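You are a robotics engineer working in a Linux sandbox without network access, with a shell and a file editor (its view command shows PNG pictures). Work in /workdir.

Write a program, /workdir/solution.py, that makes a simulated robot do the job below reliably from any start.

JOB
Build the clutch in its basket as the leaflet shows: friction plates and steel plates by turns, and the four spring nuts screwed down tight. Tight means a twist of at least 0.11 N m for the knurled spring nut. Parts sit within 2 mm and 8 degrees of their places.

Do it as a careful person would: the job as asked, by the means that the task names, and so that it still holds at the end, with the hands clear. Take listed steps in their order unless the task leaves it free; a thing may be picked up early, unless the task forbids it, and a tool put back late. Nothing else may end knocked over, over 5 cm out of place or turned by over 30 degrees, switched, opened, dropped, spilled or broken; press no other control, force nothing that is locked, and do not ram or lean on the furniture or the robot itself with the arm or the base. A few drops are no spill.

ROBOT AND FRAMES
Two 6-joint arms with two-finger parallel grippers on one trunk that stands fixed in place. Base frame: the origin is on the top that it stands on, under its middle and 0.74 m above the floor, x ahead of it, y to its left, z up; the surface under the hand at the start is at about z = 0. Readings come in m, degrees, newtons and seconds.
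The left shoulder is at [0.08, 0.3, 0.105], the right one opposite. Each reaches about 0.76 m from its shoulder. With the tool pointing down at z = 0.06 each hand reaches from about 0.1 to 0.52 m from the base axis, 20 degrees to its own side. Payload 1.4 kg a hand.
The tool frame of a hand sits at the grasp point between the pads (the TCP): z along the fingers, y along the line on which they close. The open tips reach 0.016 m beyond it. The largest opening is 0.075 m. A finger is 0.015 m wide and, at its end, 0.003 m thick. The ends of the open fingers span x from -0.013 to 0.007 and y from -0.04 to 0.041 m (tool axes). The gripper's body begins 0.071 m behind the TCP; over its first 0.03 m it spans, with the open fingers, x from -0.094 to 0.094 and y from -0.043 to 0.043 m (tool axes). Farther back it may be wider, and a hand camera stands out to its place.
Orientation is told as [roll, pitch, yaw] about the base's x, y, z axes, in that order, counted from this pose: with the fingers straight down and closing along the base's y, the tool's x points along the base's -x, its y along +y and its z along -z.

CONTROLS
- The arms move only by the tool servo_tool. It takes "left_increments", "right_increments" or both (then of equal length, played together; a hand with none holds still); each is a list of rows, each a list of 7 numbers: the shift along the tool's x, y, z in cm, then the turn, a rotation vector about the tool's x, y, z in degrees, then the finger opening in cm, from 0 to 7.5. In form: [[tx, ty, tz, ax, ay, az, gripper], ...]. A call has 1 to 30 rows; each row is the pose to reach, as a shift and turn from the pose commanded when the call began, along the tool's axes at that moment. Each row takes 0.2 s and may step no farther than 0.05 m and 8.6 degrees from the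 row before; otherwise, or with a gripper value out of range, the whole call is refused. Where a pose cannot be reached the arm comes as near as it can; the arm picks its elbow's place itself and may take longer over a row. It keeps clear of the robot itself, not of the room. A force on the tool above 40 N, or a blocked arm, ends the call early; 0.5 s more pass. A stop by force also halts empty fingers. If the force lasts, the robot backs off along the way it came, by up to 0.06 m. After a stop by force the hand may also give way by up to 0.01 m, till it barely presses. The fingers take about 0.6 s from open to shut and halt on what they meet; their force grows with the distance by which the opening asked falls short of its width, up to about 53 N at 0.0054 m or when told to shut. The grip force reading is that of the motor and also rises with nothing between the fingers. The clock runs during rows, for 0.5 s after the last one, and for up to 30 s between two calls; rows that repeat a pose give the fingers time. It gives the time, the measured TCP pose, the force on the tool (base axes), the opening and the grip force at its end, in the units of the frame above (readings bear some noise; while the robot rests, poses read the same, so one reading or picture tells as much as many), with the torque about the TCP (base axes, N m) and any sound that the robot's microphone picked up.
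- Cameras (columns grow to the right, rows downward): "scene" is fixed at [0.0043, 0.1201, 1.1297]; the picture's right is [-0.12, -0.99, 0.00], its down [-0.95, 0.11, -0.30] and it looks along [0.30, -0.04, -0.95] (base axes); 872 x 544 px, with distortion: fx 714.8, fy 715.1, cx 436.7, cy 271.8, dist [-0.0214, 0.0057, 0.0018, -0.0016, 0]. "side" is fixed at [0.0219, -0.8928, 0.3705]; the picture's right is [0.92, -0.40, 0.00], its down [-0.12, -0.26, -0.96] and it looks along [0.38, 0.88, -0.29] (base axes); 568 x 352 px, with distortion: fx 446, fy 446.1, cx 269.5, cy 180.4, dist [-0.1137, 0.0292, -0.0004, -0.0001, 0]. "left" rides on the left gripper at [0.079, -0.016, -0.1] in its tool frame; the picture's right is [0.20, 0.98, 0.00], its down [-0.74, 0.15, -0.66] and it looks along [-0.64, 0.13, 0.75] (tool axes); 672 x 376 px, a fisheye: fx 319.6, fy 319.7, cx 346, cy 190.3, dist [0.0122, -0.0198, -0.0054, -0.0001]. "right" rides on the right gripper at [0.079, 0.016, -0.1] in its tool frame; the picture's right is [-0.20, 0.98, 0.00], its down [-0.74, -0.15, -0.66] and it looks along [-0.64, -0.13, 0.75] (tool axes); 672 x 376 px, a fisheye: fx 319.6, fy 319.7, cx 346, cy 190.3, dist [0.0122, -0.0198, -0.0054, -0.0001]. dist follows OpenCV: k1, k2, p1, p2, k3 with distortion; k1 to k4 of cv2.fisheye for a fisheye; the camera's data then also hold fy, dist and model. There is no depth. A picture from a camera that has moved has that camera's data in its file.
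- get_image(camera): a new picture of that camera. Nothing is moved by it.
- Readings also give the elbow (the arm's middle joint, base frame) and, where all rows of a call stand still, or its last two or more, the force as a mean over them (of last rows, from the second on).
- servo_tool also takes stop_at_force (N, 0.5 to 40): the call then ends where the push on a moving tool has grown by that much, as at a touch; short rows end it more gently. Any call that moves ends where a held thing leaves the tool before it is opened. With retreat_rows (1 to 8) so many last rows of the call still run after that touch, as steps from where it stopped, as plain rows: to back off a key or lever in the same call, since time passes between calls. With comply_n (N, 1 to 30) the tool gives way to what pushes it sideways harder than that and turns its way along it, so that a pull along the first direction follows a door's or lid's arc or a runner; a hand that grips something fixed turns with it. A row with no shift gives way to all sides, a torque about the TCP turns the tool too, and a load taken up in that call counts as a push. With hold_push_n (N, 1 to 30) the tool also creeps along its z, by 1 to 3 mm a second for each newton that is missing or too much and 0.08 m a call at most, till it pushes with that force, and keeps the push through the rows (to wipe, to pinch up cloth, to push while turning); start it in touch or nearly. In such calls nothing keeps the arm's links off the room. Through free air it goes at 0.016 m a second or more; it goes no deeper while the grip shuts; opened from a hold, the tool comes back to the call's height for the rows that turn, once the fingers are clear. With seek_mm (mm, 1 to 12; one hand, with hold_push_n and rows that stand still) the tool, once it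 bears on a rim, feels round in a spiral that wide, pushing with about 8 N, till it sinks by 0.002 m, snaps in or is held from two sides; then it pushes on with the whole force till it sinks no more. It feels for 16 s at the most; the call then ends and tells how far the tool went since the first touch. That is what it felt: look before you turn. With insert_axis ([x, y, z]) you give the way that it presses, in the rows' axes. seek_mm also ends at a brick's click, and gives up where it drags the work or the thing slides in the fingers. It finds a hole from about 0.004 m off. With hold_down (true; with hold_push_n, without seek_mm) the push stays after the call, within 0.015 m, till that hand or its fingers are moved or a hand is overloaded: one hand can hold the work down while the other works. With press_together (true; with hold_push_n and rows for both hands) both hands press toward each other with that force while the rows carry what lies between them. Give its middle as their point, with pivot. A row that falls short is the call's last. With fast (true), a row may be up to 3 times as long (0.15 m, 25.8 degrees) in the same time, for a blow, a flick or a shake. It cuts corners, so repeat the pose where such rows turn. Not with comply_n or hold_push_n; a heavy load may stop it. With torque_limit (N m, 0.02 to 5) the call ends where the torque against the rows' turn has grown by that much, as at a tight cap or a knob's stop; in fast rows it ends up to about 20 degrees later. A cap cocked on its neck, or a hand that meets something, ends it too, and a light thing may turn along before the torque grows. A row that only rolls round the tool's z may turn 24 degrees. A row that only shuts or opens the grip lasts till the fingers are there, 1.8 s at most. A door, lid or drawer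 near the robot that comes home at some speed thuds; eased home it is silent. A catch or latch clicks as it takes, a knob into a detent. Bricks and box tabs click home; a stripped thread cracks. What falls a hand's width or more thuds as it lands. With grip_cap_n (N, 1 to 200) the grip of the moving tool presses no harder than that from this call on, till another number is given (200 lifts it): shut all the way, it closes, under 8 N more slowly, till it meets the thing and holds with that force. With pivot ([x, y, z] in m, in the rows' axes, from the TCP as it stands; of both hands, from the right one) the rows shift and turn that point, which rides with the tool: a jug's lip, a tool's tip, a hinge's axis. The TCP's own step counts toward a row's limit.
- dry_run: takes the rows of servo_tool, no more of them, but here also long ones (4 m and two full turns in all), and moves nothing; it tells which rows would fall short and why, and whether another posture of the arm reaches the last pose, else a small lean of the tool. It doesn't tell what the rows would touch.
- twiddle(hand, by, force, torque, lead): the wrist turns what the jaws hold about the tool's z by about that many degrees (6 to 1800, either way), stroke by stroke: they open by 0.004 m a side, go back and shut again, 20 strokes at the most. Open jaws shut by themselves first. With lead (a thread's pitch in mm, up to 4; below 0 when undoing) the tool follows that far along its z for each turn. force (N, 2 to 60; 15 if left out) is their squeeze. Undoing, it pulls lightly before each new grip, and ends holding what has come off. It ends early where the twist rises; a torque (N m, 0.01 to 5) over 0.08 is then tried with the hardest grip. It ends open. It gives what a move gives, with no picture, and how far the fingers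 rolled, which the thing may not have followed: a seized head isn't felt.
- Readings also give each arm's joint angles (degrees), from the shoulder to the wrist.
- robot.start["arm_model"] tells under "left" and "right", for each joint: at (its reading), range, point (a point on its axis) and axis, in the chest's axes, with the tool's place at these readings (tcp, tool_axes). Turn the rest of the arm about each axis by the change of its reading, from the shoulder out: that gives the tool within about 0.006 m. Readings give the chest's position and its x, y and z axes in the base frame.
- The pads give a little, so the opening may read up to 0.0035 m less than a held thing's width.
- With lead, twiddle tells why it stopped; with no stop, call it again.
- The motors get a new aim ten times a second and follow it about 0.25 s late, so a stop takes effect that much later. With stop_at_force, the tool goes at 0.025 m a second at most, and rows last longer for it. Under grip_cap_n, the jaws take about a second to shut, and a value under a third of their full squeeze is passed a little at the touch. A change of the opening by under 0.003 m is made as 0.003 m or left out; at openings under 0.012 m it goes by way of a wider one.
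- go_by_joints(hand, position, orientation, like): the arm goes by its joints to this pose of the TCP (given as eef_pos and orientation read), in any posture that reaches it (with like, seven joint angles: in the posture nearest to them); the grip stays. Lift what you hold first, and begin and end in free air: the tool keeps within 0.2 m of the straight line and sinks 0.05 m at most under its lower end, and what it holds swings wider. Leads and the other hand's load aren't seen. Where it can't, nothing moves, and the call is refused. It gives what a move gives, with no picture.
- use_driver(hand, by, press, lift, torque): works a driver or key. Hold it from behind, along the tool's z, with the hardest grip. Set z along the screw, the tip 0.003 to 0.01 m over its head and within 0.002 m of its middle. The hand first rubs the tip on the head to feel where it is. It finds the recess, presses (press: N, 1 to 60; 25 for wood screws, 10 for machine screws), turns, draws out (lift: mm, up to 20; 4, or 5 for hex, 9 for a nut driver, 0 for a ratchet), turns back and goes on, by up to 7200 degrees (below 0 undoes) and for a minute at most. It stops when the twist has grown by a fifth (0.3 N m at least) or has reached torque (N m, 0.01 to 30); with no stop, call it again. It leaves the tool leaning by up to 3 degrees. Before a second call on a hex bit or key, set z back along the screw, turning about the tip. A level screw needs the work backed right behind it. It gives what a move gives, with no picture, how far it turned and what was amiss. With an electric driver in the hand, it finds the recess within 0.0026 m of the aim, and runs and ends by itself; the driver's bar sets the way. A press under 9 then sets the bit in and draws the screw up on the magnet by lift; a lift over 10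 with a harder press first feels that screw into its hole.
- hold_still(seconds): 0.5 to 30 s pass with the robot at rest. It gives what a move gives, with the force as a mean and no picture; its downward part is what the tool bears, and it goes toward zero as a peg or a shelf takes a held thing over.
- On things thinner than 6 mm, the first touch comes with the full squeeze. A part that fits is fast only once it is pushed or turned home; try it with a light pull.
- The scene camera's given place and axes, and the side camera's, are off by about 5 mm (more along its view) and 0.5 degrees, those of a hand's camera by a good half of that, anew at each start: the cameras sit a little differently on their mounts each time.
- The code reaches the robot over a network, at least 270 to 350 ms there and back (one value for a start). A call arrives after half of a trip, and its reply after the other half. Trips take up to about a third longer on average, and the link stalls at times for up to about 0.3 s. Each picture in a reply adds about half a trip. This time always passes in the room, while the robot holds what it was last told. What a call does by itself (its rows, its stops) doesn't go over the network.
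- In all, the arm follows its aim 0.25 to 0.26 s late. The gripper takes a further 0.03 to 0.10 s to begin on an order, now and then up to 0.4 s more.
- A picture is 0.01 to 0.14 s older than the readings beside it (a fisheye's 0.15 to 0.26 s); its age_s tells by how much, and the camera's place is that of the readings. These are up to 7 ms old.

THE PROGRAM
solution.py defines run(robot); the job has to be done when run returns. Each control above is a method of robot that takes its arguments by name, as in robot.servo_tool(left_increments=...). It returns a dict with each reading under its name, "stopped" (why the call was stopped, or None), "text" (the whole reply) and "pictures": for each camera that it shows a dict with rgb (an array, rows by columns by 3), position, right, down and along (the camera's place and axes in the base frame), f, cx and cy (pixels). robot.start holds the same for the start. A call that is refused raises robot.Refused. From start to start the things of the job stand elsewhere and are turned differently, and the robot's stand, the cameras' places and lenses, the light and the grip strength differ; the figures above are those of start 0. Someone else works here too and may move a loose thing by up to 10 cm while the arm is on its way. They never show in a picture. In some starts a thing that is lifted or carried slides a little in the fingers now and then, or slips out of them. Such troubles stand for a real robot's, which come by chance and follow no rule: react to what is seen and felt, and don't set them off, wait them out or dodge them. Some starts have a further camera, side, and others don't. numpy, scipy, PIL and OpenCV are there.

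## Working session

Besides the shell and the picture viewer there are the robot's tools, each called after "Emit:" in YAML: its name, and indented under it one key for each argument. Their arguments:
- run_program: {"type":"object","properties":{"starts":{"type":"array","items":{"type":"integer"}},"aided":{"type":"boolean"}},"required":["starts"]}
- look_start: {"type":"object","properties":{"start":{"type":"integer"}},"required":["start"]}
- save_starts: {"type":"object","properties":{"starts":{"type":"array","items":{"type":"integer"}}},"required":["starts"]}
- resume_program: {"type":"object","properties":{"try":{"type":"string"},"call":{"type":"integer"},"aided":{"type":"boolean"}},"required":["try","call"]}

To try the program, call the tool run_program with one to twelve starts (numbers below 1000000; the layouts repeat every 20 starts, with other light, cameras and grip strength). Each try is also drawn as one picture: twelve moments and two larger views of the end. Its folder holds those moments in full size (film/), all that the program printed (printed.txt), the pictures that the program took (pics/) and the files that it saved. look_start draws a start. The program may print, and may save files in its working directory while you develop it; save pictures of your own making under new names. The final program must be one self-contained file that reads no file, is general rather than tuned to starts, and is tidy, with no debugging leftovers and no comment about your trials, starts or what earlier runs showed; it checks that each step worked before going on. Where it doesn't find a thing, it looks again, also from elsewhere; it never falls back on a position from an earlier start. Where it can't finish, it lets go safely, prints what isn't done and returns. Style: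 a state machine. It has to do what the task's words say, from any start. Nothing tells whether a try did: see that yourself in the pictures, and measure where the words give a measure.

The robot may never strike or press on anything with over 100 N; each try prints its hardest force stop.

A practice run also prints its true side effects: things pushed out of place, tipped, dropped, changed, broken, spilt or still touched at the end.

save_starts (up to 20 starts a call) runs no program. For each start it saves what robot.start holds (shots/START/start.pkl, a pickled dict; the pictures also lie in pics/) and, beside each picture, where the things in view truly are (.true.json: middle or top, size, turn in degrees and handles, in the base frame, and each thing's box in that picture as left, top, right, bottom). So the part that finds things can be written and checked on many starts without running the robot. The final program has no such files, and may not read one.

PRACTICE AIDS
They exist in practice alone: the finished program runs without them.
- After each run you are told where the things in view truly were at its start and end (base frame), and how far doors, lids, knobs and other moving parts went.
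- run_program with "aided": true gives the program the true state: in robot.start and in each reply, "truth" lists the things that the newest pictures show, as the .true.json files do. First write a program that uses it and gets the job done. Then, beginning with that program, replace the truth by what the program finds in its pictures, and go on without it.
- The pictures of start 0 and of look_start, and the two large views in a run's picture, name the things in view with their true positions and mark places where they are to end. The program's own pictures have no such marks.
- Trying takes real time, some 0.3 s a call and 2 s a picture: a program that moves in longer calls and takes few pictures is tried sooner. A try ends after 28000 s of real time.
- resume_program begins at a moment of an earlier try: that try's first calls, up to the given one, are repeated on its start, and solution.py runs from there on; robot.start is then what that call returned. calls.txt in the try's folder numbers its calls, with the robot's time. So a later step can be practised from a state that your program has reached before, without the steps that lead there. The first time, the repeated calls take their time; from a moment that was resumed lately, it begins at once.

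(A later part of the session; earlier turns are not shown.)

```bash
cd /workdir; cat src/l_job.py
```

```text
from k_hand import *


# ---------------------------------------------------------------- the job

TIGHT = 0.15, 0.18  # N m: the twist that ends a nut's run, and the twist that confirms it
CLUTCH_TOP = 118.0
PATIENCE = 12  # setbacks with one part before giving up


class Job:
    """Each state is a method that returns the next one."""

    def __init__(self, robot):
        self.robot, self.things = robot, []
        self.hands = [Hand(robot, side, self.things) for side in ("left", "right")]
        self.things.append(stands(self.hands))
        self.grips, self.correction = all_grips(), np.eye(4)
        self.clutch, self.hand, self.calibrated = None, self.hands[0], False
        self.begin_step()

    def begin_step(self):
        self.part = self.move = None
        self.banned, self.snags, self.blanks = [], [], []  # grasps tried, places of trouble, places found empty
        self.setbacks, self.tight = 0, False

    def run(self, state):
        while state and self.setbacks <= PATIENCE:
            state = self.attempt(state)
        if state:
            self.attempt(self.give_up)

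    def attempt(self, state):
        try:
            return state()
        except (Trouble, self.robot.Refused, np.linalg.LinAlgError, ValueError, cv2.error) as trouble:
            print(f"{state.__name__}: {trouble}")
            self.setbacks += 1
            return self.recover

    @property
    def step(self):
        return self.clutch.step

    @property
    def built(self):
        return [self.clutch.basket] + self.clutch.parts

    def seat(self):
        return self.clutch.seat(self.step)

    def of_kind(self, *kinds):
        return [thing for thing in self.things if thing.kind in kinds]

    def loose(self, *kinds):
        return [thing for thing in self.of_kind(*kinds) if thing not in self.built]

    def around_part(self):
        return [thing for thing in self.things if thing is not self.part]

    def use(self, hand):
        if hand is not self.hand:
            self.hand.park()
            self.hand = hand

    def look(self, target, unlike=(), farther=0):
        """A picture of a point from the hand at work, or else from the other one."""
        for hand in sorted(self.hands, key=lambda hand: hand is not self.hand):
            self.use(hand)
            hand.grip = OPEN
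            view = hand.look(target, unlike, farther=farther)
            if view:
                return view
        raise Trouble(f"neither hand can look at {target.round()}")

    def fixtures(self):
        """What cannot be mistaken for a loose small part, as its place is known."""
        return self.built + self.loose(LEAFLET, *LARGE)

    # ------------------------------------------------------------ finding things

    def overview(self):
        for hand in self.hands:
            hand.park()
        return Scene(self.robot.get_image(camera="scene")["pictures"]["scene"], self.correction, self.hands)

    def lay_out(self, scene):
        """Finds everything afresh in the scene camera's picture."""
        leaflet = scene.leaflet()
        if leaflet:
            scene.strike_thing(leaflet)
        baskets = scene.large(BASKET, 1)
        if not leaflet or not baskets:
            raise Trouble("the leaflet or the basket is not to be seen")
        self.clutch = Clutch(baskets[0])
        self.things[1:] = [leaflet] + baskets
        self.find_loose(scene)
        for side, kind in ((1, FRICTION), (-1, STEEL)):
            if self.loose(kind):
                pose = scene.tray(side, self.loose(kind))
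                self.things += [Thing(TRAYS[side], pose), Thing(FITTINGS[side], pose)]

    def find_loose(self, scene):
        """Brings the loose parts up to date; those that have not stirred keep what is known of them."""
        for thing in self.built + self.of_kind(LEAFLET):
            scene.strike_thing(thing)
        for kind in LARGE + SMALL:
            count, known = kind.count - len(self.of_kind(kind)) + len(self.loose(kind)), self.loose(kind)
            self.things[:] = [thing for thing in self.things if thing not in known]
            blanks = self.blanks if kind is self.step.kind else []
            for thing in scene.large(kind, count) if kind in LARGE else scene.small(kind, count, self.clutch.basket.at, blanks):
                self.things.append(next((old for old in known if old.close and norm((old.seen - thing.seen)[:2]) < 3), thing))

    def set_out(self):
        """Clears the scene camera's view and finds the things."""
        for hand in self.hands:
            if hand.command is None:
                hand.rejoin()
                hand.straight(shifted(hand.pose(), 50 * Z), rest=0)
        self.scene = self.overview()
        self.lay_out(self.scene)
        return self.calibrate

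    def calibrate(self):
        """Each hand looks at the large parts in several postures, to learn where it truly is."""
        calibration = Calibration(self.hands)
        marks = self.of_kind(BASKET, HUB, *PLATES)
        for hand in self.hands:
            near = sorted(self.loose(PRESSURE, *PLATES), key=lambda thing: norm(thing.at - hand.chain.base))[:4]
            targets = [thing.at for thing in near] + [thing.at + 33 * Z for thing in self.of_kind(BASKET) * 4 + self.loose(HUB)]
            wishes = [(0, -70), (12, 70), (0, 0), (25, -35), (0, -70), (25, 0), (0, 70), (0, 0), (25, 0)]
            views = []
            for target, (lean, roll), hand.grip in zip(targets, wishes, [75, 40, 15, 55] + [75] * 5):
                views.append(hand.look(target, wish=(lean, roll * hand.sign), farther=20))
            hand.park()
            views = [view for view in views if view]
            calibration.fit_mount(hand, views[:6])
            for view in views:
                calibration.study(view, marks)
            if len(calibration.sightings[hand]) < 7:
                raise Trouble(f"the {hand.side} hand's camera made out too little")
        calibration.solve()
        places = [calibration.place(thing) for thing in calibration.places]
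        self.correction = self.correction @ self.scene.realigned([thing.seen for thing in calibration.places],
                                                                 [T[:3, 3] for T in places])
        basket = calibration.place(self.clutch.basket)
        self.lay_out(self.overview())
        self.clutch.basket.pose = basket
        for hand in self.hands:
            hand.margin = 14.0
        self.calibrated = True
        return self.choose

    def survey(self):
        self.part = None
        self.find_loose(self.overview())
        return self.choose

    def reach_cost(self, point, hand):
        distance = norm((point - hand.chain.base)[:2])
        return max(distance - 280, 2.5 * (230 - distance), 0)

    def choose(self):
        """Picks the handiest loose part of the kind that is due."""
        def effort(part, hand):
            return self.reach_cost(part.at, hand) + 200 * sum(norm(at - part.at) < 20 for at in self.snags)

        pairs = [(part, hand) for part in self.loose(self.step.kind) for hand in self.hands]
        if not pairs:
            return self.search
        self.part, hand = min(pairs, key=lambda pair: effort(*pair))
        self.use(hand)
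        return self.inspect

    def spotted(self, kind, spot, view):
        """The pose of a part that a hand's picture shows near a spot, if there is one."""
        known = [thing for thing in self.things if thing.kind in (BASKET, *LARGE, *SMALL)]
        if kind in LARGE:
            guesses = varied(level(*spot[:2]), (0, 9, 18), np.arange(0, kind.period / DEG, 6))
            found = measure_large(kind, guesses, view, 80, hiders(known))
            poses = [found.pose] * bool(found.score > GOOD)
        else:
            poses = [level(*view.ground(centroid(blob), spot[2])[0]) for blob in find_blobs(kind, spot, view, self.fixtures(), 90)]
        taken = [thing.at for thing in known] + self.blanks
        return next((T for T in poses if all(norm((T[:3, 3] - at)[:2]) > 18 for at in taken)), None)

    def search(self):
        """The hands' cameras go over the clutch and the bench for a part that the scene camera does not show."""
        kind, middle = self.step.kind, self.clutch.basket.at
        spots = [np.array([x, y, 14.0]) for x in (150, 290, 430, 560) for y in range(-420, 421, 140)]
        spots = [spot for spot in spots if gaps(self.things[:3], spot[None], 20)[1:].min() > 15]
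        spots.sort(key=lambda spot: norm(spot - (self.snags + [middle])[0]) + 100 * (spot[1] < 0))
        for spot in [self.seat()[:3, 3] * Z + middle] * (kind in SMALL) + spots:
            self.use(min(self.hands, key=lambda hand: self.reach_cost(spot, hand) + 80 * (hand is not self.hand)))
            self.hand.grip = OPEN
            view = self.hand.look(spot, farther=50)
            pose = self.spotted(kind, spot, view) if view else None
            if pose is not None:
                self.things.append(Thing(kind, pose))
                return self.choose
        self.blanks = []
        self.setbacks += 3
        raise Trouble(f"no {kind.name} is to be seen")

    def inspect(self):
        """Measures the part from close by, with its small neighbours."""
        part, kind = self.part, self.part.kind
        views, found = [], Fit(part.pose)
        while len(views) < (3 if kind in LARGE else 4) and found.score < GOOD:
            if kind in LARGE:
                views.append(self.look(part.at + kind.hull[:, 2].mean() * Z, views, 15))
                rises = (-4, 4) if len(views) == 1 else (-16, -6, 4, 14)
                tilts = (0, 8, 16, 26) if len(views) > 1 else (0, 8, 16) if kind is PRESSURE else (0,)
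                turns = np.arange(0, kind.period / DEG, 5 if len(tilts) == 1 else 10)
                found = measure_large(kind, varied(part.pose, rises, turns, tilts), views[-1], 4 + 8 * len(views))
            else:
                views.append(self.look(part.at, views))
                found = measure_small(kind, part.at, views, self.fixtures())
        if found.score < 0.3:
            self.blanks.append(part.at)
            raise Trouble(f"the {kind.name} is not where it was")
        self.note(part, found)
        for thing in self.loose(*SMALL) if kind in SMALL else []:
            if thing is not part and norm(thing.at - part.at) < 60:
                found = measure_small(thing.kind, thing.at, views, self.fixtures(), 8)
                if norm(found.pose[:3, 3] - part.at) > 10:
                    self.note(thing, found)
        return self.plan

    def note(self, thing, found):
        if found.score >= 0.3:
            trays = self.of_kind(*TRAYS.values())
            thing.pose, thing.close = resting(thing.kind, found.pose, trays) if thing.kind in SMALL else found.pose, True

    # ------------------------------------------------------------ fetching a part

    def free_spot(self):
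        """A bare place on the bench that both hands reach."""
        spots = np.array([[x, y, 6.0] for x in range(135, 211, 15) for y in range(-150, 151, 15)])
        room = gaps(self.around_part(), spots[:, None], 60)[1:].min(0)
        return spots[np.argmax(room - 0.05 * np.abs(spots[:, 1]) + 0.05 * spots[:, 0])] * [1, 1, 0]

    def best_move(self):
        """The move that takes the part to its place, or else to where a better grasp can be had."""
        part, step, kind = self.part, self.step, self.part.kind
        things, turns = self.around_part(), turns_of(kind)
        goals = (self.seat() @ level(z=step.drops)[:, None] @ turns).reshape(-1, 4, 4)
        costs = np.repeat((step.drops - step.drops.min()) * step.drop_cost, len(turns))
        move = plan_move(self.hands, part, self.grips[kind], things, goals, costs, self.seat()[2, 3] + step.entry + 14,
                         60 if kind is PIN else 42, self.banned, 45 * DEG * (kind is NUT))
        self.final = np.isfinite(move.cost)
        leeway = {SPRING: 24, PIN: 0}.get(kind, 36)
        for tips in (np.arange(-leeway, leeway + 1, 12), np.array([-90, 90])) if kind in SMALL else ():
            if not np.isfinite(move.cost):
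                poses = np.array([shifted(T, Z * (0.5 - carry(T, kind.hull)[:, 2].min())) for T in frame(about(Y, tips * DEG))])
                goals = (level(*self.free_spot()) @ turns @ poses[:, None]).reshape(-1, 4, 4)
                costs = np.repeat((wrap(tips, 90) / max(leeway, 1)) ** 2, len(turns))
                move = plan_move(self.hands, part, self.grips[kind], things, goals, costs, 0, 50, self.banned)
        return move

    def plan(self):
        """Finds a grasp and a move, and has the robot check that the arm keeps clear of itself in them."""
        for _ in range(10):
            self.move = move = self.best_move()
            if not np.isfinite(move.cost):
                break
            self.use(move.arm)
            tool = move.pick @ move.grip
            if self.hand.reaches(tool, self.hand.eased(tool @ frame(p=-38 * Z)), shifted(tool, 35 * Z), move.goal @ move.grip):
                return self.pick
        raise Trouble(f"no way to grasp the {self.part.kind.name}")

    def pick(self):
        """Looks once more from just above the part, takes it and lifts it."""
        hand, move, part, kind = self.hand, self.move, self.part, self.part.kind
        hand.grip = min(OPEN, move.width + 2 * move.gap)
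        hand.travel(hand.eased(move.pick @ move.grip @ frame(p=-38 * Z)))
        others = hiders(thing for thing in self.fixtures() if thing is not part and norm(thing.at - part.at) < 150)
        if kind in LARGE:
            found = measure_large(kind, varied(move.pick, turns=(-10, -5, 0, 5, 10)), hand.snap(), 6, others)
        else:
            found = measure_large(kind, [move.pick], hand.snap(), 6, others, [3, 3, 0.3, 0.02, 0.02, 0.01])
        if found.score < 0.3:
            raise Trouble(f"the {kind.name} is not where it was")
        move.pick = found.pose
        self.banned.append(move.pick @ move.grip)
        hand.straight(move.pick @ move.grip @ frame(p=-18 * Z), pace=0.4)
        hand.arrive(move.pick @ move.grip)
        if not hand.squeeze(move.width):
            raise Trouble(f"the fingers missed the {kind.name}")
        hand.take(part, move.pick)
        if kind in SMALL:
            hand.held[1, 3] = inv(move.grip)[1, 3]
        self.grasped, self.lifted, self.retries = hand.held, shifted(hand.pose(), 35 * Z), 0
        hand.straight(self.lifted, pace=0.25)
        return self.study_load

    def mind_load(self):
        if not self.hand.holds(self.move.width):
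            raise Trouble(f"the {self.part.kind.name} slipped out")

    def measure_load(self, view):
        """Finds how the part sits in the fingers; it may have slid or swung between them."""
        hand, kind = self.hand, self.part.kind
        tool, pinch = hand.pose(), frame(p=(TIP - 4) * Z)
        if kind in LARGE:
            held, slides, radius, spread = hand.held, [0], 6, LOOSE / 2
        else:
            held, slides, radius, spread = self.grasped, np.arange(-6, 6.1, 1.5), 0, [1, 0.5, 0.6, 0.02, 0.05, 0.001]
        rolls, yaws = ((-5, 0, 5), (-5, -2.5, 0, 2.5, 5)) if kind in PLATES else ((0,), (0,))
        swings = np.array([[roll, pitch, yaw] for roll in rolls for pitch in range(-20, 21, 5) for yaw in yaws]) * DEG
        slid, swung = tool @ frame(p=np.outer(slides, X)), pinch @ frame(rotation(swings)) @ inv(pinch)
        found = measure_large(kind, slid @ held, view, radius, (), spread)
        other = measure_large(kind, (slid[:, None] @ swung @ held).reshape(-1, 4, 4), view, radius, (), spread)
        found = other if other.score > found.score + 0.05 else found
        if found.score < 0.25:
            raise Trouble(f"the {kind.name} is not to be made out in the fingers")
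        hand.held = inv(tool) @ found.pose

    def study_load(self):
        """Sees how a small part sits in the fingers while there is plain wood behind it."""
        self.mind_load()
        if self.part.kind in SMALL:
            self.measure_load(self.hand.snap())
            self.grasped = self.hand.held
        return self.align if self.final else self.set_aside

    def put_down(self, pose):
        hand, part = self.hand, self.part
        hand.travel(hand.eased(shifted(pose @ inv(hand.held), 25 * Z)))
        hand.arrive(pose @ inv(hand.held))
        hand.let_go(min(OPEN, self.move.width + 2 * self.move.gap))
        if part.kind in SMALL:
            part.pose, part.close = level(*part.at[:2], max(10, part.at[2] - 5)), False

    def set_aside(self):
        """Puts the part down on a bare place, to take it anew."""
        self.put_down(self.move.goal)
        self.banned = []
        self.setbacks += 1
        return self.inspect

    # ------------------------------------------------------------ putting a part in

    def lowest_drop(self, turn):
        """The least height over its seat at which the fingers have room to let the part go."""
        heights = (inv(self.seat()) @ self.move.goal)[2, 3] + np.arange(0, 9, 0.5)
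        tools = self.seat() @ level(z=heights) @ turn @ inv(self.hand.held)
        fingers = carry(tools, hand_points(self.move.width + 4)[0])
        return heights[gaps(self.built, fingers, 2.0 if self.part.kind in PLATES else 0.5).min(0).argmax()]

    def align(self):
        """Brings the part just over its place, by pictures that show both."""
        hand, step, kind = self.hand, self.step, self.part.kind
        turn = level(yaw=yaw_of(inv(self.seat()) @ self.move.goal))
        hand.travel(self.seat() @ level(z=step.entry + 16) @ turn @ inv(hand.held))
        for attempt in range(6):
            self.mind_load()
            view = hand.snap()
            if kind is not PIN:  # the dark pin is lost against the bearing
                self.measure_load(view)
            self.target = self.clutch.register(view, [(kind.shape, hand.pose() @ hand.held)]) @ self.seat() @ turn
            self.drop = self.lowest_drop(turn)
            over = max(step.entry + 4, self.drop)
            foot = carry(hand.held, Z[None] * kind.hull[:, 2].min())[0]
            miss = to_twist(inv(self.target @ level(z=over)) @ hand.pose() @ hand.held)
            aside = carry(inv(self.target) @ hand.pose(), foot[None])[0, :2]
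            worst = max(norm(aside) / step.tolerance, abs(miss[2]) / 2.5, norm(miss[3:5]) / (2.5 * DEG), abs(miss[5]) / DEG * (kind in LARGE))
            if attempt and worst < 0.8 + 0.2 * attempt:
                return self.lower
            hand.settle(self.target @ level(z=over) @ inv(hand.held), foot, 0.7 * step.tolerance)
        raise Trouble(f"the {kind.name} could not be lined up")

    def lower(self):
        """Lowers the part into its place and lets go."""
        hand, step, kind = self.hand, self.step, self.part.kind
        if self.drop < step.entry - 3.5:
            trial = max(step.entry - 7, self.drop - 2.5)
            if not hand.sink(self.target @ level(z=trial) @ inv(hand.held), step.entry - 2 - trial):
                raise Trouble(f"the {kind.name} does not go in")
        if kind is NUT:
            return self.catch_thread
        goal = self.target @ level(z=self.drop) @ inv(hand.held)
        if hand.pose()[2, 3] > goal[2, 3] + 1 and not hand.sink(goal, 4):
            if self.drop + hand.pose()[2, 3] - goal[2, 3] > step.entry - min(step.entry / 2, 12):
                raise Trouble(f"the {kind.name} does not go in")
            hand.straight(hand.pose(), free=False)
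        self.mind_load()
        return self.release

    def release(self):
        self.hand.let_go(self.move.width + 4, CLUTCH_TOP)
        self.part.pose, self.part.close = self.seat() @ level(z=THREAD * (self.part.kind is NUT)), True
        return self.reach_nut if self.part.kind is NUT else self.check

    def sight_nut(self):
        """The seat of the nut in the hand's frame, and the nut's height over it."""
        seat, found = self.clutch.find_due(self.hand.snap())
        height = (inv(seat) @ found.pose)[2, 3]
        if found.score < GOOD or height > THREAD + 1.2:
            raise Trouble("the nut is not on its stud")
        return seat, height

    def catch_thread(self):
        """Presses the nut on its stud and gives it a first turn, so that it stays when let go."""
        hand, grip = self.hand, inv(self.hand.held)
        centre = self.target @ level(z=THREAD)
        hand.straight(shifted(centre @ grip, -3 * Z), pace=0.07, free=False)
        self.sight_nut()
        room = stroke_room(hand, centre, grip, self.around_part(), 120)[0][0]
        hand.twist(centre @ level(yaw=-np.arange(max(room, 1) + 1) * 5 * DEG), grip, TIGHT[0])
        return self.release

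    def reach_nut(self):
        """Sets the open fingers round the nut where they can turn it farthest."""
        hand = self.hand
        self.stroke = plan_stroke(hand, self.seat() @ level(z=2), self.around_part())
        if len(self.stroke[1]) < 4:
            raise Trouble("the nut cannot be turned")
        hand.grip, self.stops, self.turned = NUT_OPENING, 0, 0.0
        hand.travel(hand.eased(self.seat() @ level(z=THREAD + 20) @ self.stroke[0]))
        return self.screw

    def screw(self):
        """One stroke. The nut also draws the hub round, until the studs are on the base's diagonals."""
        hand, (grip, angles) = self.hand, self.stroke
        seat, height = self.sight_nut()
        if self.turned > 9 * 360 * DEG or self.stops > 2:
            self.setbacks += 3
            raise Trouble("the nut does not come down tight")
        hand.arrive(seat @ level(z=height) @ grip, 2.2)
        if not hand.squeeze(2 * NUT.radius):
            raise Trouble("the fingers missed the nut")
        astray = self.clutch.twist * (abs(self.clutch.twist) > 2.5 * DEG and height < THREAD - 1)
        swing = level(yaw=np.linspace(0, -np.clip(2 * astray, -9 * DEG, 9 * DEG), len(angles)))
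        seats = seat @ inv(self.step.seat) @ swing @ self.step.seat @ level(z=height)
        reached, stopped = hand.twist(seats @ level(yaw=angles), grip, TIGHT[self.stops > 0])
        self.turned, self.stops = self.turned - angles[reached], self.stops + 1 if stopped else 0
        if self.stops >= 2 and height < 1.5:
            self.tight = True
            hand.let_go(NUT_OPENING, CLUTCH_TOP)
            return self.check
        hand.set_grip(NUT_OPENING, 5)
        hand.go(seats[reached] @ level(yaw=angles[reached::-1]) @ grip)
        return self.screw

    def check(self):
        """Looks whether the part sits in its place."""
        kind, views, sightings = self.part.kind, [], []
        for least in (0.5, 0.45, 0.4) if kind in LARGE else (0.3,) * 3:
            views.append(self.look(self.seat()[:3, 3], views))
            seat, found = self.clutch.find_due(views[-1])
            miss = to_twist(inv(seat) @ found.pose)
            least = max([least - 0.02 * self.setbacks, 0.3] + [other.score - 0.1 for other in sightings if kind in LARGE])
            if found.score > least and norm(miss[:2]) < 2 and norm(miss[3:5]) < 2.5 * DEG:
                if abs(miss[2]) < 2 and (self.tight or kind is not NUT):
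                    self.clutch.add(self.part)
                    self.begin_step()
                    return self.survey if len(self.clutch.parts) < len(STEPS) else self.finish
                if kind is NUT and miss[2] < THREAD + 1.2:
                    self.setbacks += 1
                    self.use(self.move.arm)
                    return self.reach_nut
            sightings.append(Fit(self.seat() @ inv(seat) @ found.pose, found.score))
        if kind in SMALL:
            sightings.append(measure_small(kind, self.seat()[:3, 3], views, self.fixtures(), 60))
        self.astray = max(sightings, key=lambda found: found.score)
        return self.mend

    # ------------------------------------------------------------ troubles and the end

    def mend(self):
        """A plate that hangs is pressed home; any other part that has gone astray is taken again."""
        self.setbacks += 1
        if self.astray.score < 0.3:
            self.things.remove(self.part)
            self.snags.append(self.clutch.basket.at)
            return self.survey
        self.part.pose, self.part.close, self.tight = self.astray.pose, True, False
        off = self.part.at - self.seat()[:3, 3]
        return self.press if self.part.kind in PLATES and norm(off[:2]) < 6 and self.setbacks % 4 else self.plan

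    def press(self):
        """The shut fingers bear on a plate's highest side, draw it toward its place and push it down."""
        plate, kind = self.part, self.part.kind
        spots = level(yaw=np.arange(0, 360, 10) * DEG) @ level(47.8, 0, kind.hull[:, 2].max())
        fingers = [level(yaw=side * np.pi / 2) @ frame(about(Y, lean * DEG) @ DOWN) @ frame(p=-TIP * Z)
                   for side in (1, -1) for lean in (-15, 0, 15)]

        def tools(pose):
            tips = pose @ spots
            return level(*tips[:, :3, 3].T, yaw_of(tips))[:, None] @ fingers

        heights, poses = (plate.pose @ spots)[:, 2, 3], tools(plate.pose)
        costs = crowding(self.around_part(), shifted(poses, -3 * Z).reshape(-1, 4, 4), (0,), -1, 3).reshape(poses.shape[:2])
        costs = np.array([0.3 * costs + awkwardness(hand, poses, 30) + (heights.max() - heights)[:, None] for hand in self.hands])
        if not np.isfinite(costs.min()):
            return self.plan
        arm, spot, finger = np.unravel_index(costs.argmin(), costs.shape)
        self.use(self.hands[arm])
        hand = self.hand
        hand.grip = 0
        hand.travel(shifted(poses[spot, finger], 25 * Z))
        offset = self.clutch.register(hand.snap(), [(kind.shape, plate.pose)])
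        pose, seat = offset @ plate.pose, offset @ self.seat()
        home = seat @ level(yaw=yaw_of(inv(seat) @ pose) - wrap(yaw_of(inv(seat) @ pose), kind.period)) @ spots[spot]
        draw = (1.5 * (home - pose @ spots[spot])[:3, 3] + 2.5 * home[:3, 0]) * [1, 1, 0]
        touch = shifted(tools(pose)[spot, finger], -0.4 * draw)
        hand.arrive(shifted(touch, 4 * Z))
        hand.go(shifted(touch, [-3 * Z, draw - 4 * Z, draw - 8 * Z]), pace=0.05, free=False)
        hand.circle(shifted(touch, 0.7 * draw - 9 * Z), 2.5)
        hand.let_go(0, CLUTCH_TOP)
        return self.check

    def free_hands(self):
        """Lets go of whatever is not safely held, and lifts the hands clear."""
        for hand in self.hands:
            if hand.load and hand.holds(self.move.width):
                hand.straight(hand.eased(shifted(hand.pose(), 30 * Z)), pace=0.25)
            elif not hand.parked and hand.command is not None:
                hand.let_go(hand.grip or hand.width + 6, CLUTCH_TOP)
            if not hand.sure:
                hand.rejoin()

    def recover(self):
        """Gets the hands free and takes the step up again."""
        self.free_hands()
        if not self.calibrated:
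            for hand in self.hands:
                hand.bays.reverse()
                hand.parked = False
            return self.set_out
        if self.hand.load:
            self.retries += 1
            if self.retries < 3:
                self.hand.travel(self.lifted)
                return self.study_load
            self.put_down(self.move.pick)
        if self.part is None:
            return self.survey
        off = self.part.at - self.clutch.basket.at
        if self.move and norm(off[:2]) < 100 and off[2] > 30:
            self.part.pose, self.part.close = self.seat(), True
            return self.check
        self.snags.insert(0, self.part.at)
        self.part.close = False
        return self.survey

    def give_up(self):
        """Puts back what is held, takes the hands away and tells what is left."""
        done = len(self.clutch.parts) if self.clutch else 0
        print("Not done:", ", ".join(step.kind.name for step in STEPS[done:]))
        self.free_hands()
        if self.hand.load:
            self.put_down(self.move.pick)
        for hand in self.hands:
            hand.park()

    def finish(self):
        for hand in self.hands:
            hand.park()
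        print("The clutch is built and its four nuts are tight.")


def run(robot):
    job = Job(robot)
    job.run(job.set_out)
```

```bash
cd /workdir; cat src/j_plan.py src/k_hand.py
```

```text
from i_learn import *


# ---------------------------------------------------------------- choosing a grasp

NUT_OPENING = 26.5


def side_grips(kind, width, low, high, tilts, places=(level(),), step=2.0, extra=0.0):
    """Ways to pinch a part across the y axis of each place, on the line from low to high along its z.

    Each is the tool's pose in the part's frame, the part's width there, and a cost.
    """
    grips, line = [], np.linspace(low, high, 17)[:, None] * Z
    offsets = np.stack(np.meshgrid(np.arange(-4, 5, 2), 0, np.arange(TIP - 13.5, TIP + 7, step)), -1).reshape(-1, 3)
    fingers = np.vstack([hand_points(width)[0], hand_points(width + 6)[0]])
    for tilt in tilts:
        tools = frame(about(Y, tilt * DEG) @ DOWN, Z * (low + high) / 2) @ frame(p=-offsets)
        x, _, z = np.moveaxis(carry(inv(tools), line), -1, 0)
        inside = np.minimum.reduce([TIP + 1 - z, FINGER_BACK - x, 0.72 * (x - np.interp(-z, -FINGER[:, 0], FINGER[:, 1]))])
        hold = np.clip(inside / 3.5, 0, 1).mean(1) * (high - low) / min(high - low, 10)
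        costs = 2.5 * np.maximum(1 - hold, 0) + 0.02 * np.abs(offsets[:, 0]) + 0.01 * np.abs(offsets[:, 2] - 9) + extra
        for place in places:
            good = (hold > 0.33) & (kind.shape.distance(carry(place @ tools, fingers)).min(1) > -0.9)
            grips += [(place @ tool, width, cost) for tool, cost in zip(tools[good], costs[good])]
    return grips


def rim_grips(kind, inner, outer, thick, turn, extra=0.0):
    places = [level(yaw=turn * DEG) @ level((inner + outer) / 2, yaw=side * np.pi / 2) for side in (1, -1)]
    return [grip for grip in side_grips(kind, outer - inner, 0, thick, range(-20, 21, 10), places, 1.0, extra)
            if carry(grip[0], Z[None] * TIP)[0, 2] > -4.5]


def round_grips(kind, low, high, step=2.0):
    return side_grips(kind, 2 * kind.radius, low, high, range(-90, 91, 10), step=step)


def end_grips(kind):
    across = frame(np.array([Y, Z, X]).T)
    return side_grips(kind, 2 * kind.hull[:, 2].max(), -kind.radius + 1, kind.radius - 1, [0], [across, FLIP @ across], extra=0.5)


def all_grips():
    return {
        SPACER: round_grips(SPACER, -4, 4, 1.0),
        HUB: side_grips(HUB, 68, 38, 56, range(-30, 31, 10), [level(yaw=45 * DEG)], 4.0),
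        FRICTION: rim_grips(FRICTION, 41.9, 60, 3, 0) + rim_grips(FRICTION, 41.9, 53.3, 3, 30, 0.5),
        STEEL: rim_grips(STEEL, 38.35, 53, 2, 0),
        PRESSURE: side_grips(PRESSURE, 35.2, 10, 24, range(-30, 31, 10), level(yaw=np.arange(0, 90, 15) * DEG), 3.0),
        BEARING: round_grips(BEARING, -6, 6),
        PIN: round_grips(PIN, 0, 11),
        SPRING: round_grips(SPRING, -10, 10) + end_grips(SPRING),
        NUT: round_grips(NUT, -6, 6) + end_grips(NUT)}


def turns_of(kind):
    return level(yaw=np.arange(0, 2 * np.pi - 0.01, kind.period or 15 * DEG))


def hand_cloud(*widths):
    """Points on the hand at these openings, and the further room that each point needs."""
    fingers = np.vstack([hand_points(width)[0] for width in widths])
    body = hand_points(widths[0])[1]
    return np.vstack([fingers, body]), np.r_[np.zeros(len(fingers)), np.full(len(body), 6.0)]


def awkwardness(arm, tools, steepest):
    """The cost of poses for their lean and for the arm's posture; infinite where it cannot take them."""
    lean = np.arccos(np.clip(-tools[..., 2, 2], -1, 1)) / DEG
    costs = np.full(lean.shape, np.inf)
    tried = lean < steepest
    if tried.any():
        poses = tools[tried]
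        camera = (poses @ arm.mount)[:, :3, 3]
        wrist = poses[:, :3, 3] - poses[:, :3, :3] @ arm.chain.hand
        room = np.minimum(norm((camera - arm.chain.base)[:, :2]) - np.interp(camera[:, 2], [100, 160], [165, 125]),
                          norm((wrist - arm.chain.base)[:, :2]) - 135)
        costs[tried] = (lean[tried] / 38) ** 2 + arm.strain(poses) + np.where(room > 0, np.maximum(25 - room, 0) / 50, np.inf)
    return costs


def crowding(things, tools, widths, least, ample):
    """The cost of poses for what is near the hand; infinite where less than the least room is left."""
    points, slack = hand_cloud(*widths)
    room = gaps(things, carry(tools, points) + 1.5 * Z, ample, slack)
    return np.where(room.min(0) > least, (((ample - room) / (ample - least)) ** 2).sum(0), np.inf)


class Move:
    """A part's way in one grasp: pick and goal are its poses, grip is the tool's pose in its frame."""

    def __init__(self, cost, arm=None, pick=None, grip=None, width=None, gap=None, goal=None):
        self.cost, self.arm, self.pick, self.grip, self.width, self.gap, self.goal = cost, arm, pick, grip, width, gap, goal


def plan_move(arms, thing, grips, things, goals, goal_costs, hover, steepest, banned=(), swing=0.0):
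    """The cheapest grasp that suits both where the part is and one of its goal poses, with room to swing it there."""
    picks = thing.pose @ turns_of(thing.kind)
    if thing.kind in SMALL and thing.kind is not PIN:
        picks = np.concatenate([picks, picks @ FLIP])
    tools, widths, own = map(np.array, zip(*grips))
    room = (1.8, 5.0) if thing.kind in PLATES else (0.6, 2.5)
    options = []
    for arm in arms:
        taking = awkwardness(arm, picks @ tools[:, None], 50) + own[:, None]
        for tool in banned:
            apart = to_twist(inv(tool) @ picks @ tools[:, None])
            taking += 1.5 * ((norm(apart[..., :3]) < 15) & (norm(apart[..., 3:]) < 25 * DEG))
        usable = np.isfinite(taking).any(1)
        giving = awkwardness(arm, goals @ tools[usable, None], steepest) + goal_costs
        options += [(take.min() + give.min(), arm, k, take, give) for k, take, give in zip(np.flatnonzero(usable), taking[usable], giving)]
    best = Move(np.inf)
    for bound, arm, k, take, give in sorted(options, key=lambda option: option[0]):
        if bound >= best.cost:
            break
        choices = []
        for gap, extra in ((min(6, (OPEN - widths[k]) / 2), 0), (3, 0.6)):
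            tried = np.flatnonzero(take + give.min() + extra < best.cost)
            if len(tried):
                costs = take[tried] + extra + crowding(things, picks[tried] @ tools[k], (widths[k] + 2 * gap, widths[k]), 1.8, 4.5)
                choices.append((costs.min(), gap, tried[costs.argmin()]))
        cost, gap, pick = min(choices)
        tried = np.flatnonzero(give + cost < best.cost)
        if len(tried):
            placed = goals[tried] @ tools[k]
            raised = shifted(placed, np.maximum(hover - goals[tried, 2, 3], 0)[:, None] * Z)
            costs = cost + give[tried] + arm.strain(raised) + crowding(things, placed, (widths[k] + 4, widths[k]), *room)
            costs += np.minimum(arm.strain(goals[tried] @ level(yaw=-swing) @ tools[k]), 2) * (swing > 0)
            if costs.min() < best.cost:
                best = Move(costs.min(), arm, picks[pick], tools[k], widths[k], gap, goals[tried[costs.argmin()]])
    return best


def stroke_room(arm, centre, grip, things, sweep=150):
    """For each turn of a nut's pose in steps of 5 degrees clockwise, how many more steps the hand can give it."""
    tools = centre @ level(yaw=-np.arange(0, 360, 5) * DEG) @ grip
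    free = np.isfinite(awkwardness(arm, tools, 50) + crowding(things, tools, (NUT_OPENING,), -0.5, 1))
    ahead = (np.arange(72)[:, None] + np.arange(sweep // 5 + 1)) % 72
    return np.cumprod(free[ahead], 1).sum(1) - 1, awkwardness(arm, tools, 50)[ahead]


def plan_stroke(arm, centre, things):
    """The grip on a nut from which the hand can turn it farthest, and the angles of that stroke."""
    options = []
    for tilt in (0, -10, 10, -20, 20):
        grip = frame(about(Y, tilt * DEG) @ DOWN) @ frame(p=[0, 0, 3.5 - TIP])
        room, costs = stroke_room(arm, centre, grip, things)
        first = np.argmax(room - np.minimum(costs, 1).mean(1))
        options.append((room[first] - 0.4 * abs(tilt), level(yaw=-5 * first * DEG) @ grip, room[first]))
    _, grip, room = max(options, key=lambda option: option[0])
    return grip, -np.arange(room + 1) * 5 * DEG
from j_plan import *
from k_clutch import *


# ---------------------------------------------------------------- an arm at work

STANCES = np.array(np.meshgrid([-14, 0, 12, 25, 38], [-20, 0, 20], np.arange(-105, 106, 35), [170, 205, 250])).reshape(4, -1)


class Hand(Arm):
    """An arm that finds its way among the things on the bench, looks at them and carries them."""

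    def __init__(self, robot, side, things):
        super().__init__(robot, side)
        self.things = things
        self.load, self.held = None, None  # the part in the fingers, and its pose in the tool's frame
        self.margin = 35.0
        self.bays = [np.array([20, self.sign * 540, 170.0]), np.array([-50, self.sign * 500, 250.0])]
        self.parked = False

    def obstacles(self):
        return [thing for thing in self.things if thing is not self.load]

    def cloud(self):
        points = hand_cloud(max(self.width, self.grip))[0]
        return np.vstack([points, carry(self.held, self.load.kind.hull)]) if self.load else points

    def go(self, path, **options):
        """Follows a path; where it is out of reach or blocked, the arm goes back the way it came."""
        self.parked, way = False, np.concatenate([[self.pose()], path])
        if not self.follow(path, **options):
            reason = self.reply["stopped"]
            if not reason:
                if not self.sure:
                    self.barred.append(self.q)
                self.follow(way[norm(self.joints(way) - self.q).argmin()::-1], free=False, pace=0.4)
            raise Trouble(f"the {self.side} arm stopped short: {reason or 'out of reach or blocked'}")

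    def straight(self, goal, **options):
        self.go(self.eased(between(self.pose(), goal, np.linspace(0.2, 1, 5))), **options)

    def arrive(self, goal, tolerance=1.3):
        """Goes straight to a pose; if it comes to rest beside it, it backs off and comes again, aiming off by that much."""
        aim = goal
        for attempt in range(4):
            if attempt:
                self.straight(aim @ frame(p=-12 * Z), pace=0.4, rest=0)
            run_up = norm(aim[:3, 3] - self.pose()[:3, 3]) > 6 or attempt
            self.straight(aim, pace=0.2, free=False)
            miss = goal[:3, 3] - self.pose()[:3, 3]
            if norm(miss) < tolerance + 0.3 * attempt:
                return
            aim = shifted(aim, np.clip(miss, -3, 3) * (0.8 if run_up else 0))

    def reaches(self, *goals):
        """Whether the arm keeps clear of the robot itself at and around these poses; bars the first where it does not."""
        jitter = np.c_[around(6, 0, 4), np.zeros(4)]
        for goal in goals:
            way = self.pose(np.linspace(self.q, self.joints(goal), 14)[1:])
            if self.falls_short(np.concatenate([way, shifted(goal, jitter)]))[-5:].any():
                self.barred.append(self.joints(goal))
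                return False
        return True

    def route(self, goal, berth):
        """An arc to a pose over whatever is in between, that keeps this far from the arm's foot where it can."""
        way = to_twist(inv(self.pose()) @ goal)
        count = 4 + int(max(norm(way[:3]) / 15, norm(way[3:]) / (7 * DEG)))
        path = self.pose(np.linspace(self.q, self.joints(goal), count))
        out = (path[:, :3, 3] - self.chain.base) * [1, 1, 0]
        slope = (berth - 150) / 8 * np.minimum(np.arange(count), np.arange(count)[::-1])
        path = shifted(path, unit(out) * np.clip(berth - norm(out), 0, slope)[:, None])
        path[:, 0, 3] += np.clip(berth - 40 - path[:, 0, 3], 0, slope) * (np.abs(path[:, 1, 3]) < 300) * (berth > 220)
        lifts = np.arange(0, 190, 10.0)
        raised = self.eased(shifted(path[:, None], lifts[:, None] * Z))
        room = gaps(self.obstacles(), carry(raised, self.cloud()), self.margin + 6 * bool(self.load)).min(0)
        heights = path[:, 2, 3] + lifts[room.argmax(1)]
        heights = np.maximum.reduce([heights, np.r_[heights[1:], 0], np.r_[0, heights[:-1]]])
        for _ in range(count * count):
            heights[1:-1] = np.maximum(heights[1:-1], (heights[2:] + heights[:-2]) / 2)
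        path[:, 2, 3] = heights
        return self.eased(path)

    def travel(self, goal):
        """Goes to a pose by the first route that is within reach."""
        for berth in (215, 260, 310, 360):
            path = self.route(goal, berth)
            if not self.falls_short(path[np.linspace(0, len(path) - 1, min(len(path), 30)).astype(int)]).any():
                break
        else:
            self.barred.append(self.joints(goal))
            raise Trouble(f"the {self.side} arm finds no way to {goal[:3, 3].round()}")
        pace = 0.7 if self.load else 1.0
        if path[0, 2, 3] > self.pose()[2, 3] + 8:
            self.straight(path[0], pace=pace, rest=0)
        if path[-1, 2, 3] > goal[2, 3] + 8:
            self.go(path, pace=pace, rest=0)
            self.straight(goal, pace=0.5)
        else:
            self.go(np.concatenate([path[:-1], [goal]]), pace=pace)

    def facing(self, target, lean=0, sway=0, roll=0):
        heading = np.arctan2(*(target - self.chain.base)[1::-1])
        return about(Z, heading) @ about(Y, -lean * DEG) @ about(X, sway * DEG) @ about(Z, roll * DEG) @ DOWN

    def park(self):
        if not self.parked:
            self.travel(self.eased(frame(self.facing(self.bays[0], 10), self.bays[0])))
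            self.parked = True
        if not self.sure:
            self.rejoin()

    def snap(self):
        return take_view(self, self.robot.get_image(camera=self.side)["pictures"][self.side])

    def stance(self, target, unlike=(), wish=None, farther=0):
        """A pose to look at a point from, if there is one: steeply and from another side than the given views, or as wished."""
        lean, sway, roll, distance = STANCES
        R = self.facing(target, lean, sway, roll)
        sight = R @ unit(np.array([-0.45, 0.09 * self.sign, 0.89]))
        eyes = target - sight * (distance + farther)[:, None]
        poses = frame(R, eyes - R @ self.eye()[:3, 3])
        costs = 0.2 * awkwardness(self, poses, 50) + (distance - 170) / 60 + 0.5 * (lean < 0)
        if wish is None:
            costs += (np.arccos(-sight[:, 2]) / (45 * DEG)) ** 2 + 0.15 * norm(self.joints(poses) - self.q) + np.abs(sway) / 80
        else:
            costs += np.abs(lean - wish[0]) / 15 + np.abs(roll - wish[1]) / 35 + np.abs(sway) / 10
        for view in unlike:
            costs += np.maximum(45 - np.arccos(np.clip(sight @ unit(target - view.pose[:3, 3]), -1, 1)) / DEG, 0) / 10
        rays = target + (eyes - target)[:, None] * np.linspace(0.12, 0.8, 18)[:, None]
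        tall = [thing for thing in self.things if thing.kind not in SMALL and norm((thing.at - target)[:2]) > 20]
        costs += 0.3 * (8 - gaps(tall, rays, 8).min(0))
        costs[gaps(self.obstacles(), carry(poses, self.cloud()), self.margin).min(0) < self.margin] = np.inf
        for k in np.argsort(costs)[:40]:
            if np.isfinite(costs[k] + self.strain(poses[k])) and self.reaches(poses[k]):
                return poses[k]
        return None

    def look(self, target, unlike=(), **options):
        """Takes a picture of a point; gives None if this hand cannot."""
        pose = self.stance(target, unlike, **options)
        if pose is None:
            return None
        self.travel(pose)
        return self.snap()

    def settle(self, goal, point, tolerance):
        """Comes down to a pose, and again from above until this point of the tool is near enough its place."""
        for attempt in range(3):
            if attempt or self.pose()[2, 3] < goal[2, 3] + 4:
                self.straight(shifted(goal, 7 * Z), pace=0.25, rest=0)
            self.straight(goal, pace=0.12)
            miss = (carry(goal, point[None]) - carry(self.pose(), point[None]))[0]
            if norm(miss[:2]) < tolerance * (1 + 0.2 * attempt) and abs(miss[2]) < 2:
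                return

    def squeeze(self, width):
        """Shuts the fingers gently on something this wide; tells whether they hold it."""
        self.set_grip(width + 2, 2)
        self.set_grip(0, 4)
        return self.holds(width)

    def holds(self, width):
        return self.grip == 0 and -4.5 < self.width - width < 2

    def take(self, thing, pose):
        self.load, self.held, self.bare_sag = thing, inv(self.pose()) @ pose, self.sag

    def circle(self, goal, radius):
        """Feels about in a spiral that ends at a pose."""
        angles = np.arange(0, 4 * np.pi, 0.5)
        spiral = about(Z, angles)[..., 0] * radius * np.sin(angles / 4)[:, None]
        self.go(shifted(goal, np.vstack([spiral, 0 * Z])), pace=0.04, free=False)

    def sink(self, goal, slack):
        """Lowers the load to a pose bit by bit, feeling about where it stays too far above; tells whether it came down."""
        height = max(self.pose()[2, 3] - goal[2, 3], 0.1)
        for aim in shifted(goal, np.linspace(height, 0, 2 + int(height // 13))[1:, None] * Z):
            self.straight(aim, pace=0.07, free=False)
            for radius in (2, 4):
                if self.pose()[2, 3] > aim[2, 3] + slack:
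                    self.circle(aim, radius)
            if self.pose()[2, 3] > aim[2, 3] + slack:
                return False
        return True

    def twist(self, centres, grip, torque):
        """Turns what the fingers hold through these poses; gives the pose reached and whether the torque stopped it."""
        stopped = not self.follow(shifted(centres @ grip, -1.5 * Z), free=False, torque_limit=torque)
        if stopped and "torque" not in (self.reply["stopped"] or ""):
            raise Trouble(f"the {self.side} arm stopped short in a turn")
        reached = np.abs(yaw_of(inv(centres @ grip @ frame(DOWN)) @ self.pose() @ frame(DOWN))).argmin()
        self.straight(centres[reached] @ grip, free=False, rest=0)
        return reached, stopped

    def let_go(self, opening, clear=0.0):
        """Opens the fingers and draws them straight back, until their tips are over the given height."""
        self.set_grip(opening, 6)
        if self.load:
            self.load.pose = self.pose() @ self.held
            self.load, self.sag = None, self.bare_sag
        tool = self.pose()
        back = max(25, (clear - carry(tool, Z[None] * TIP)[0, 2]) / max(-tool[2, 2], 0.5))
        self.straight(tool @ frame(p=-25 * Z), pace=0.25, rest=2 * (back == 25))
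        if back > 25:
            self.straight(self.eased(shifted(tool @ frame(p=-25 * Z), (25 - back) * tool[2, 2] * Z)), pace=0.5)
```

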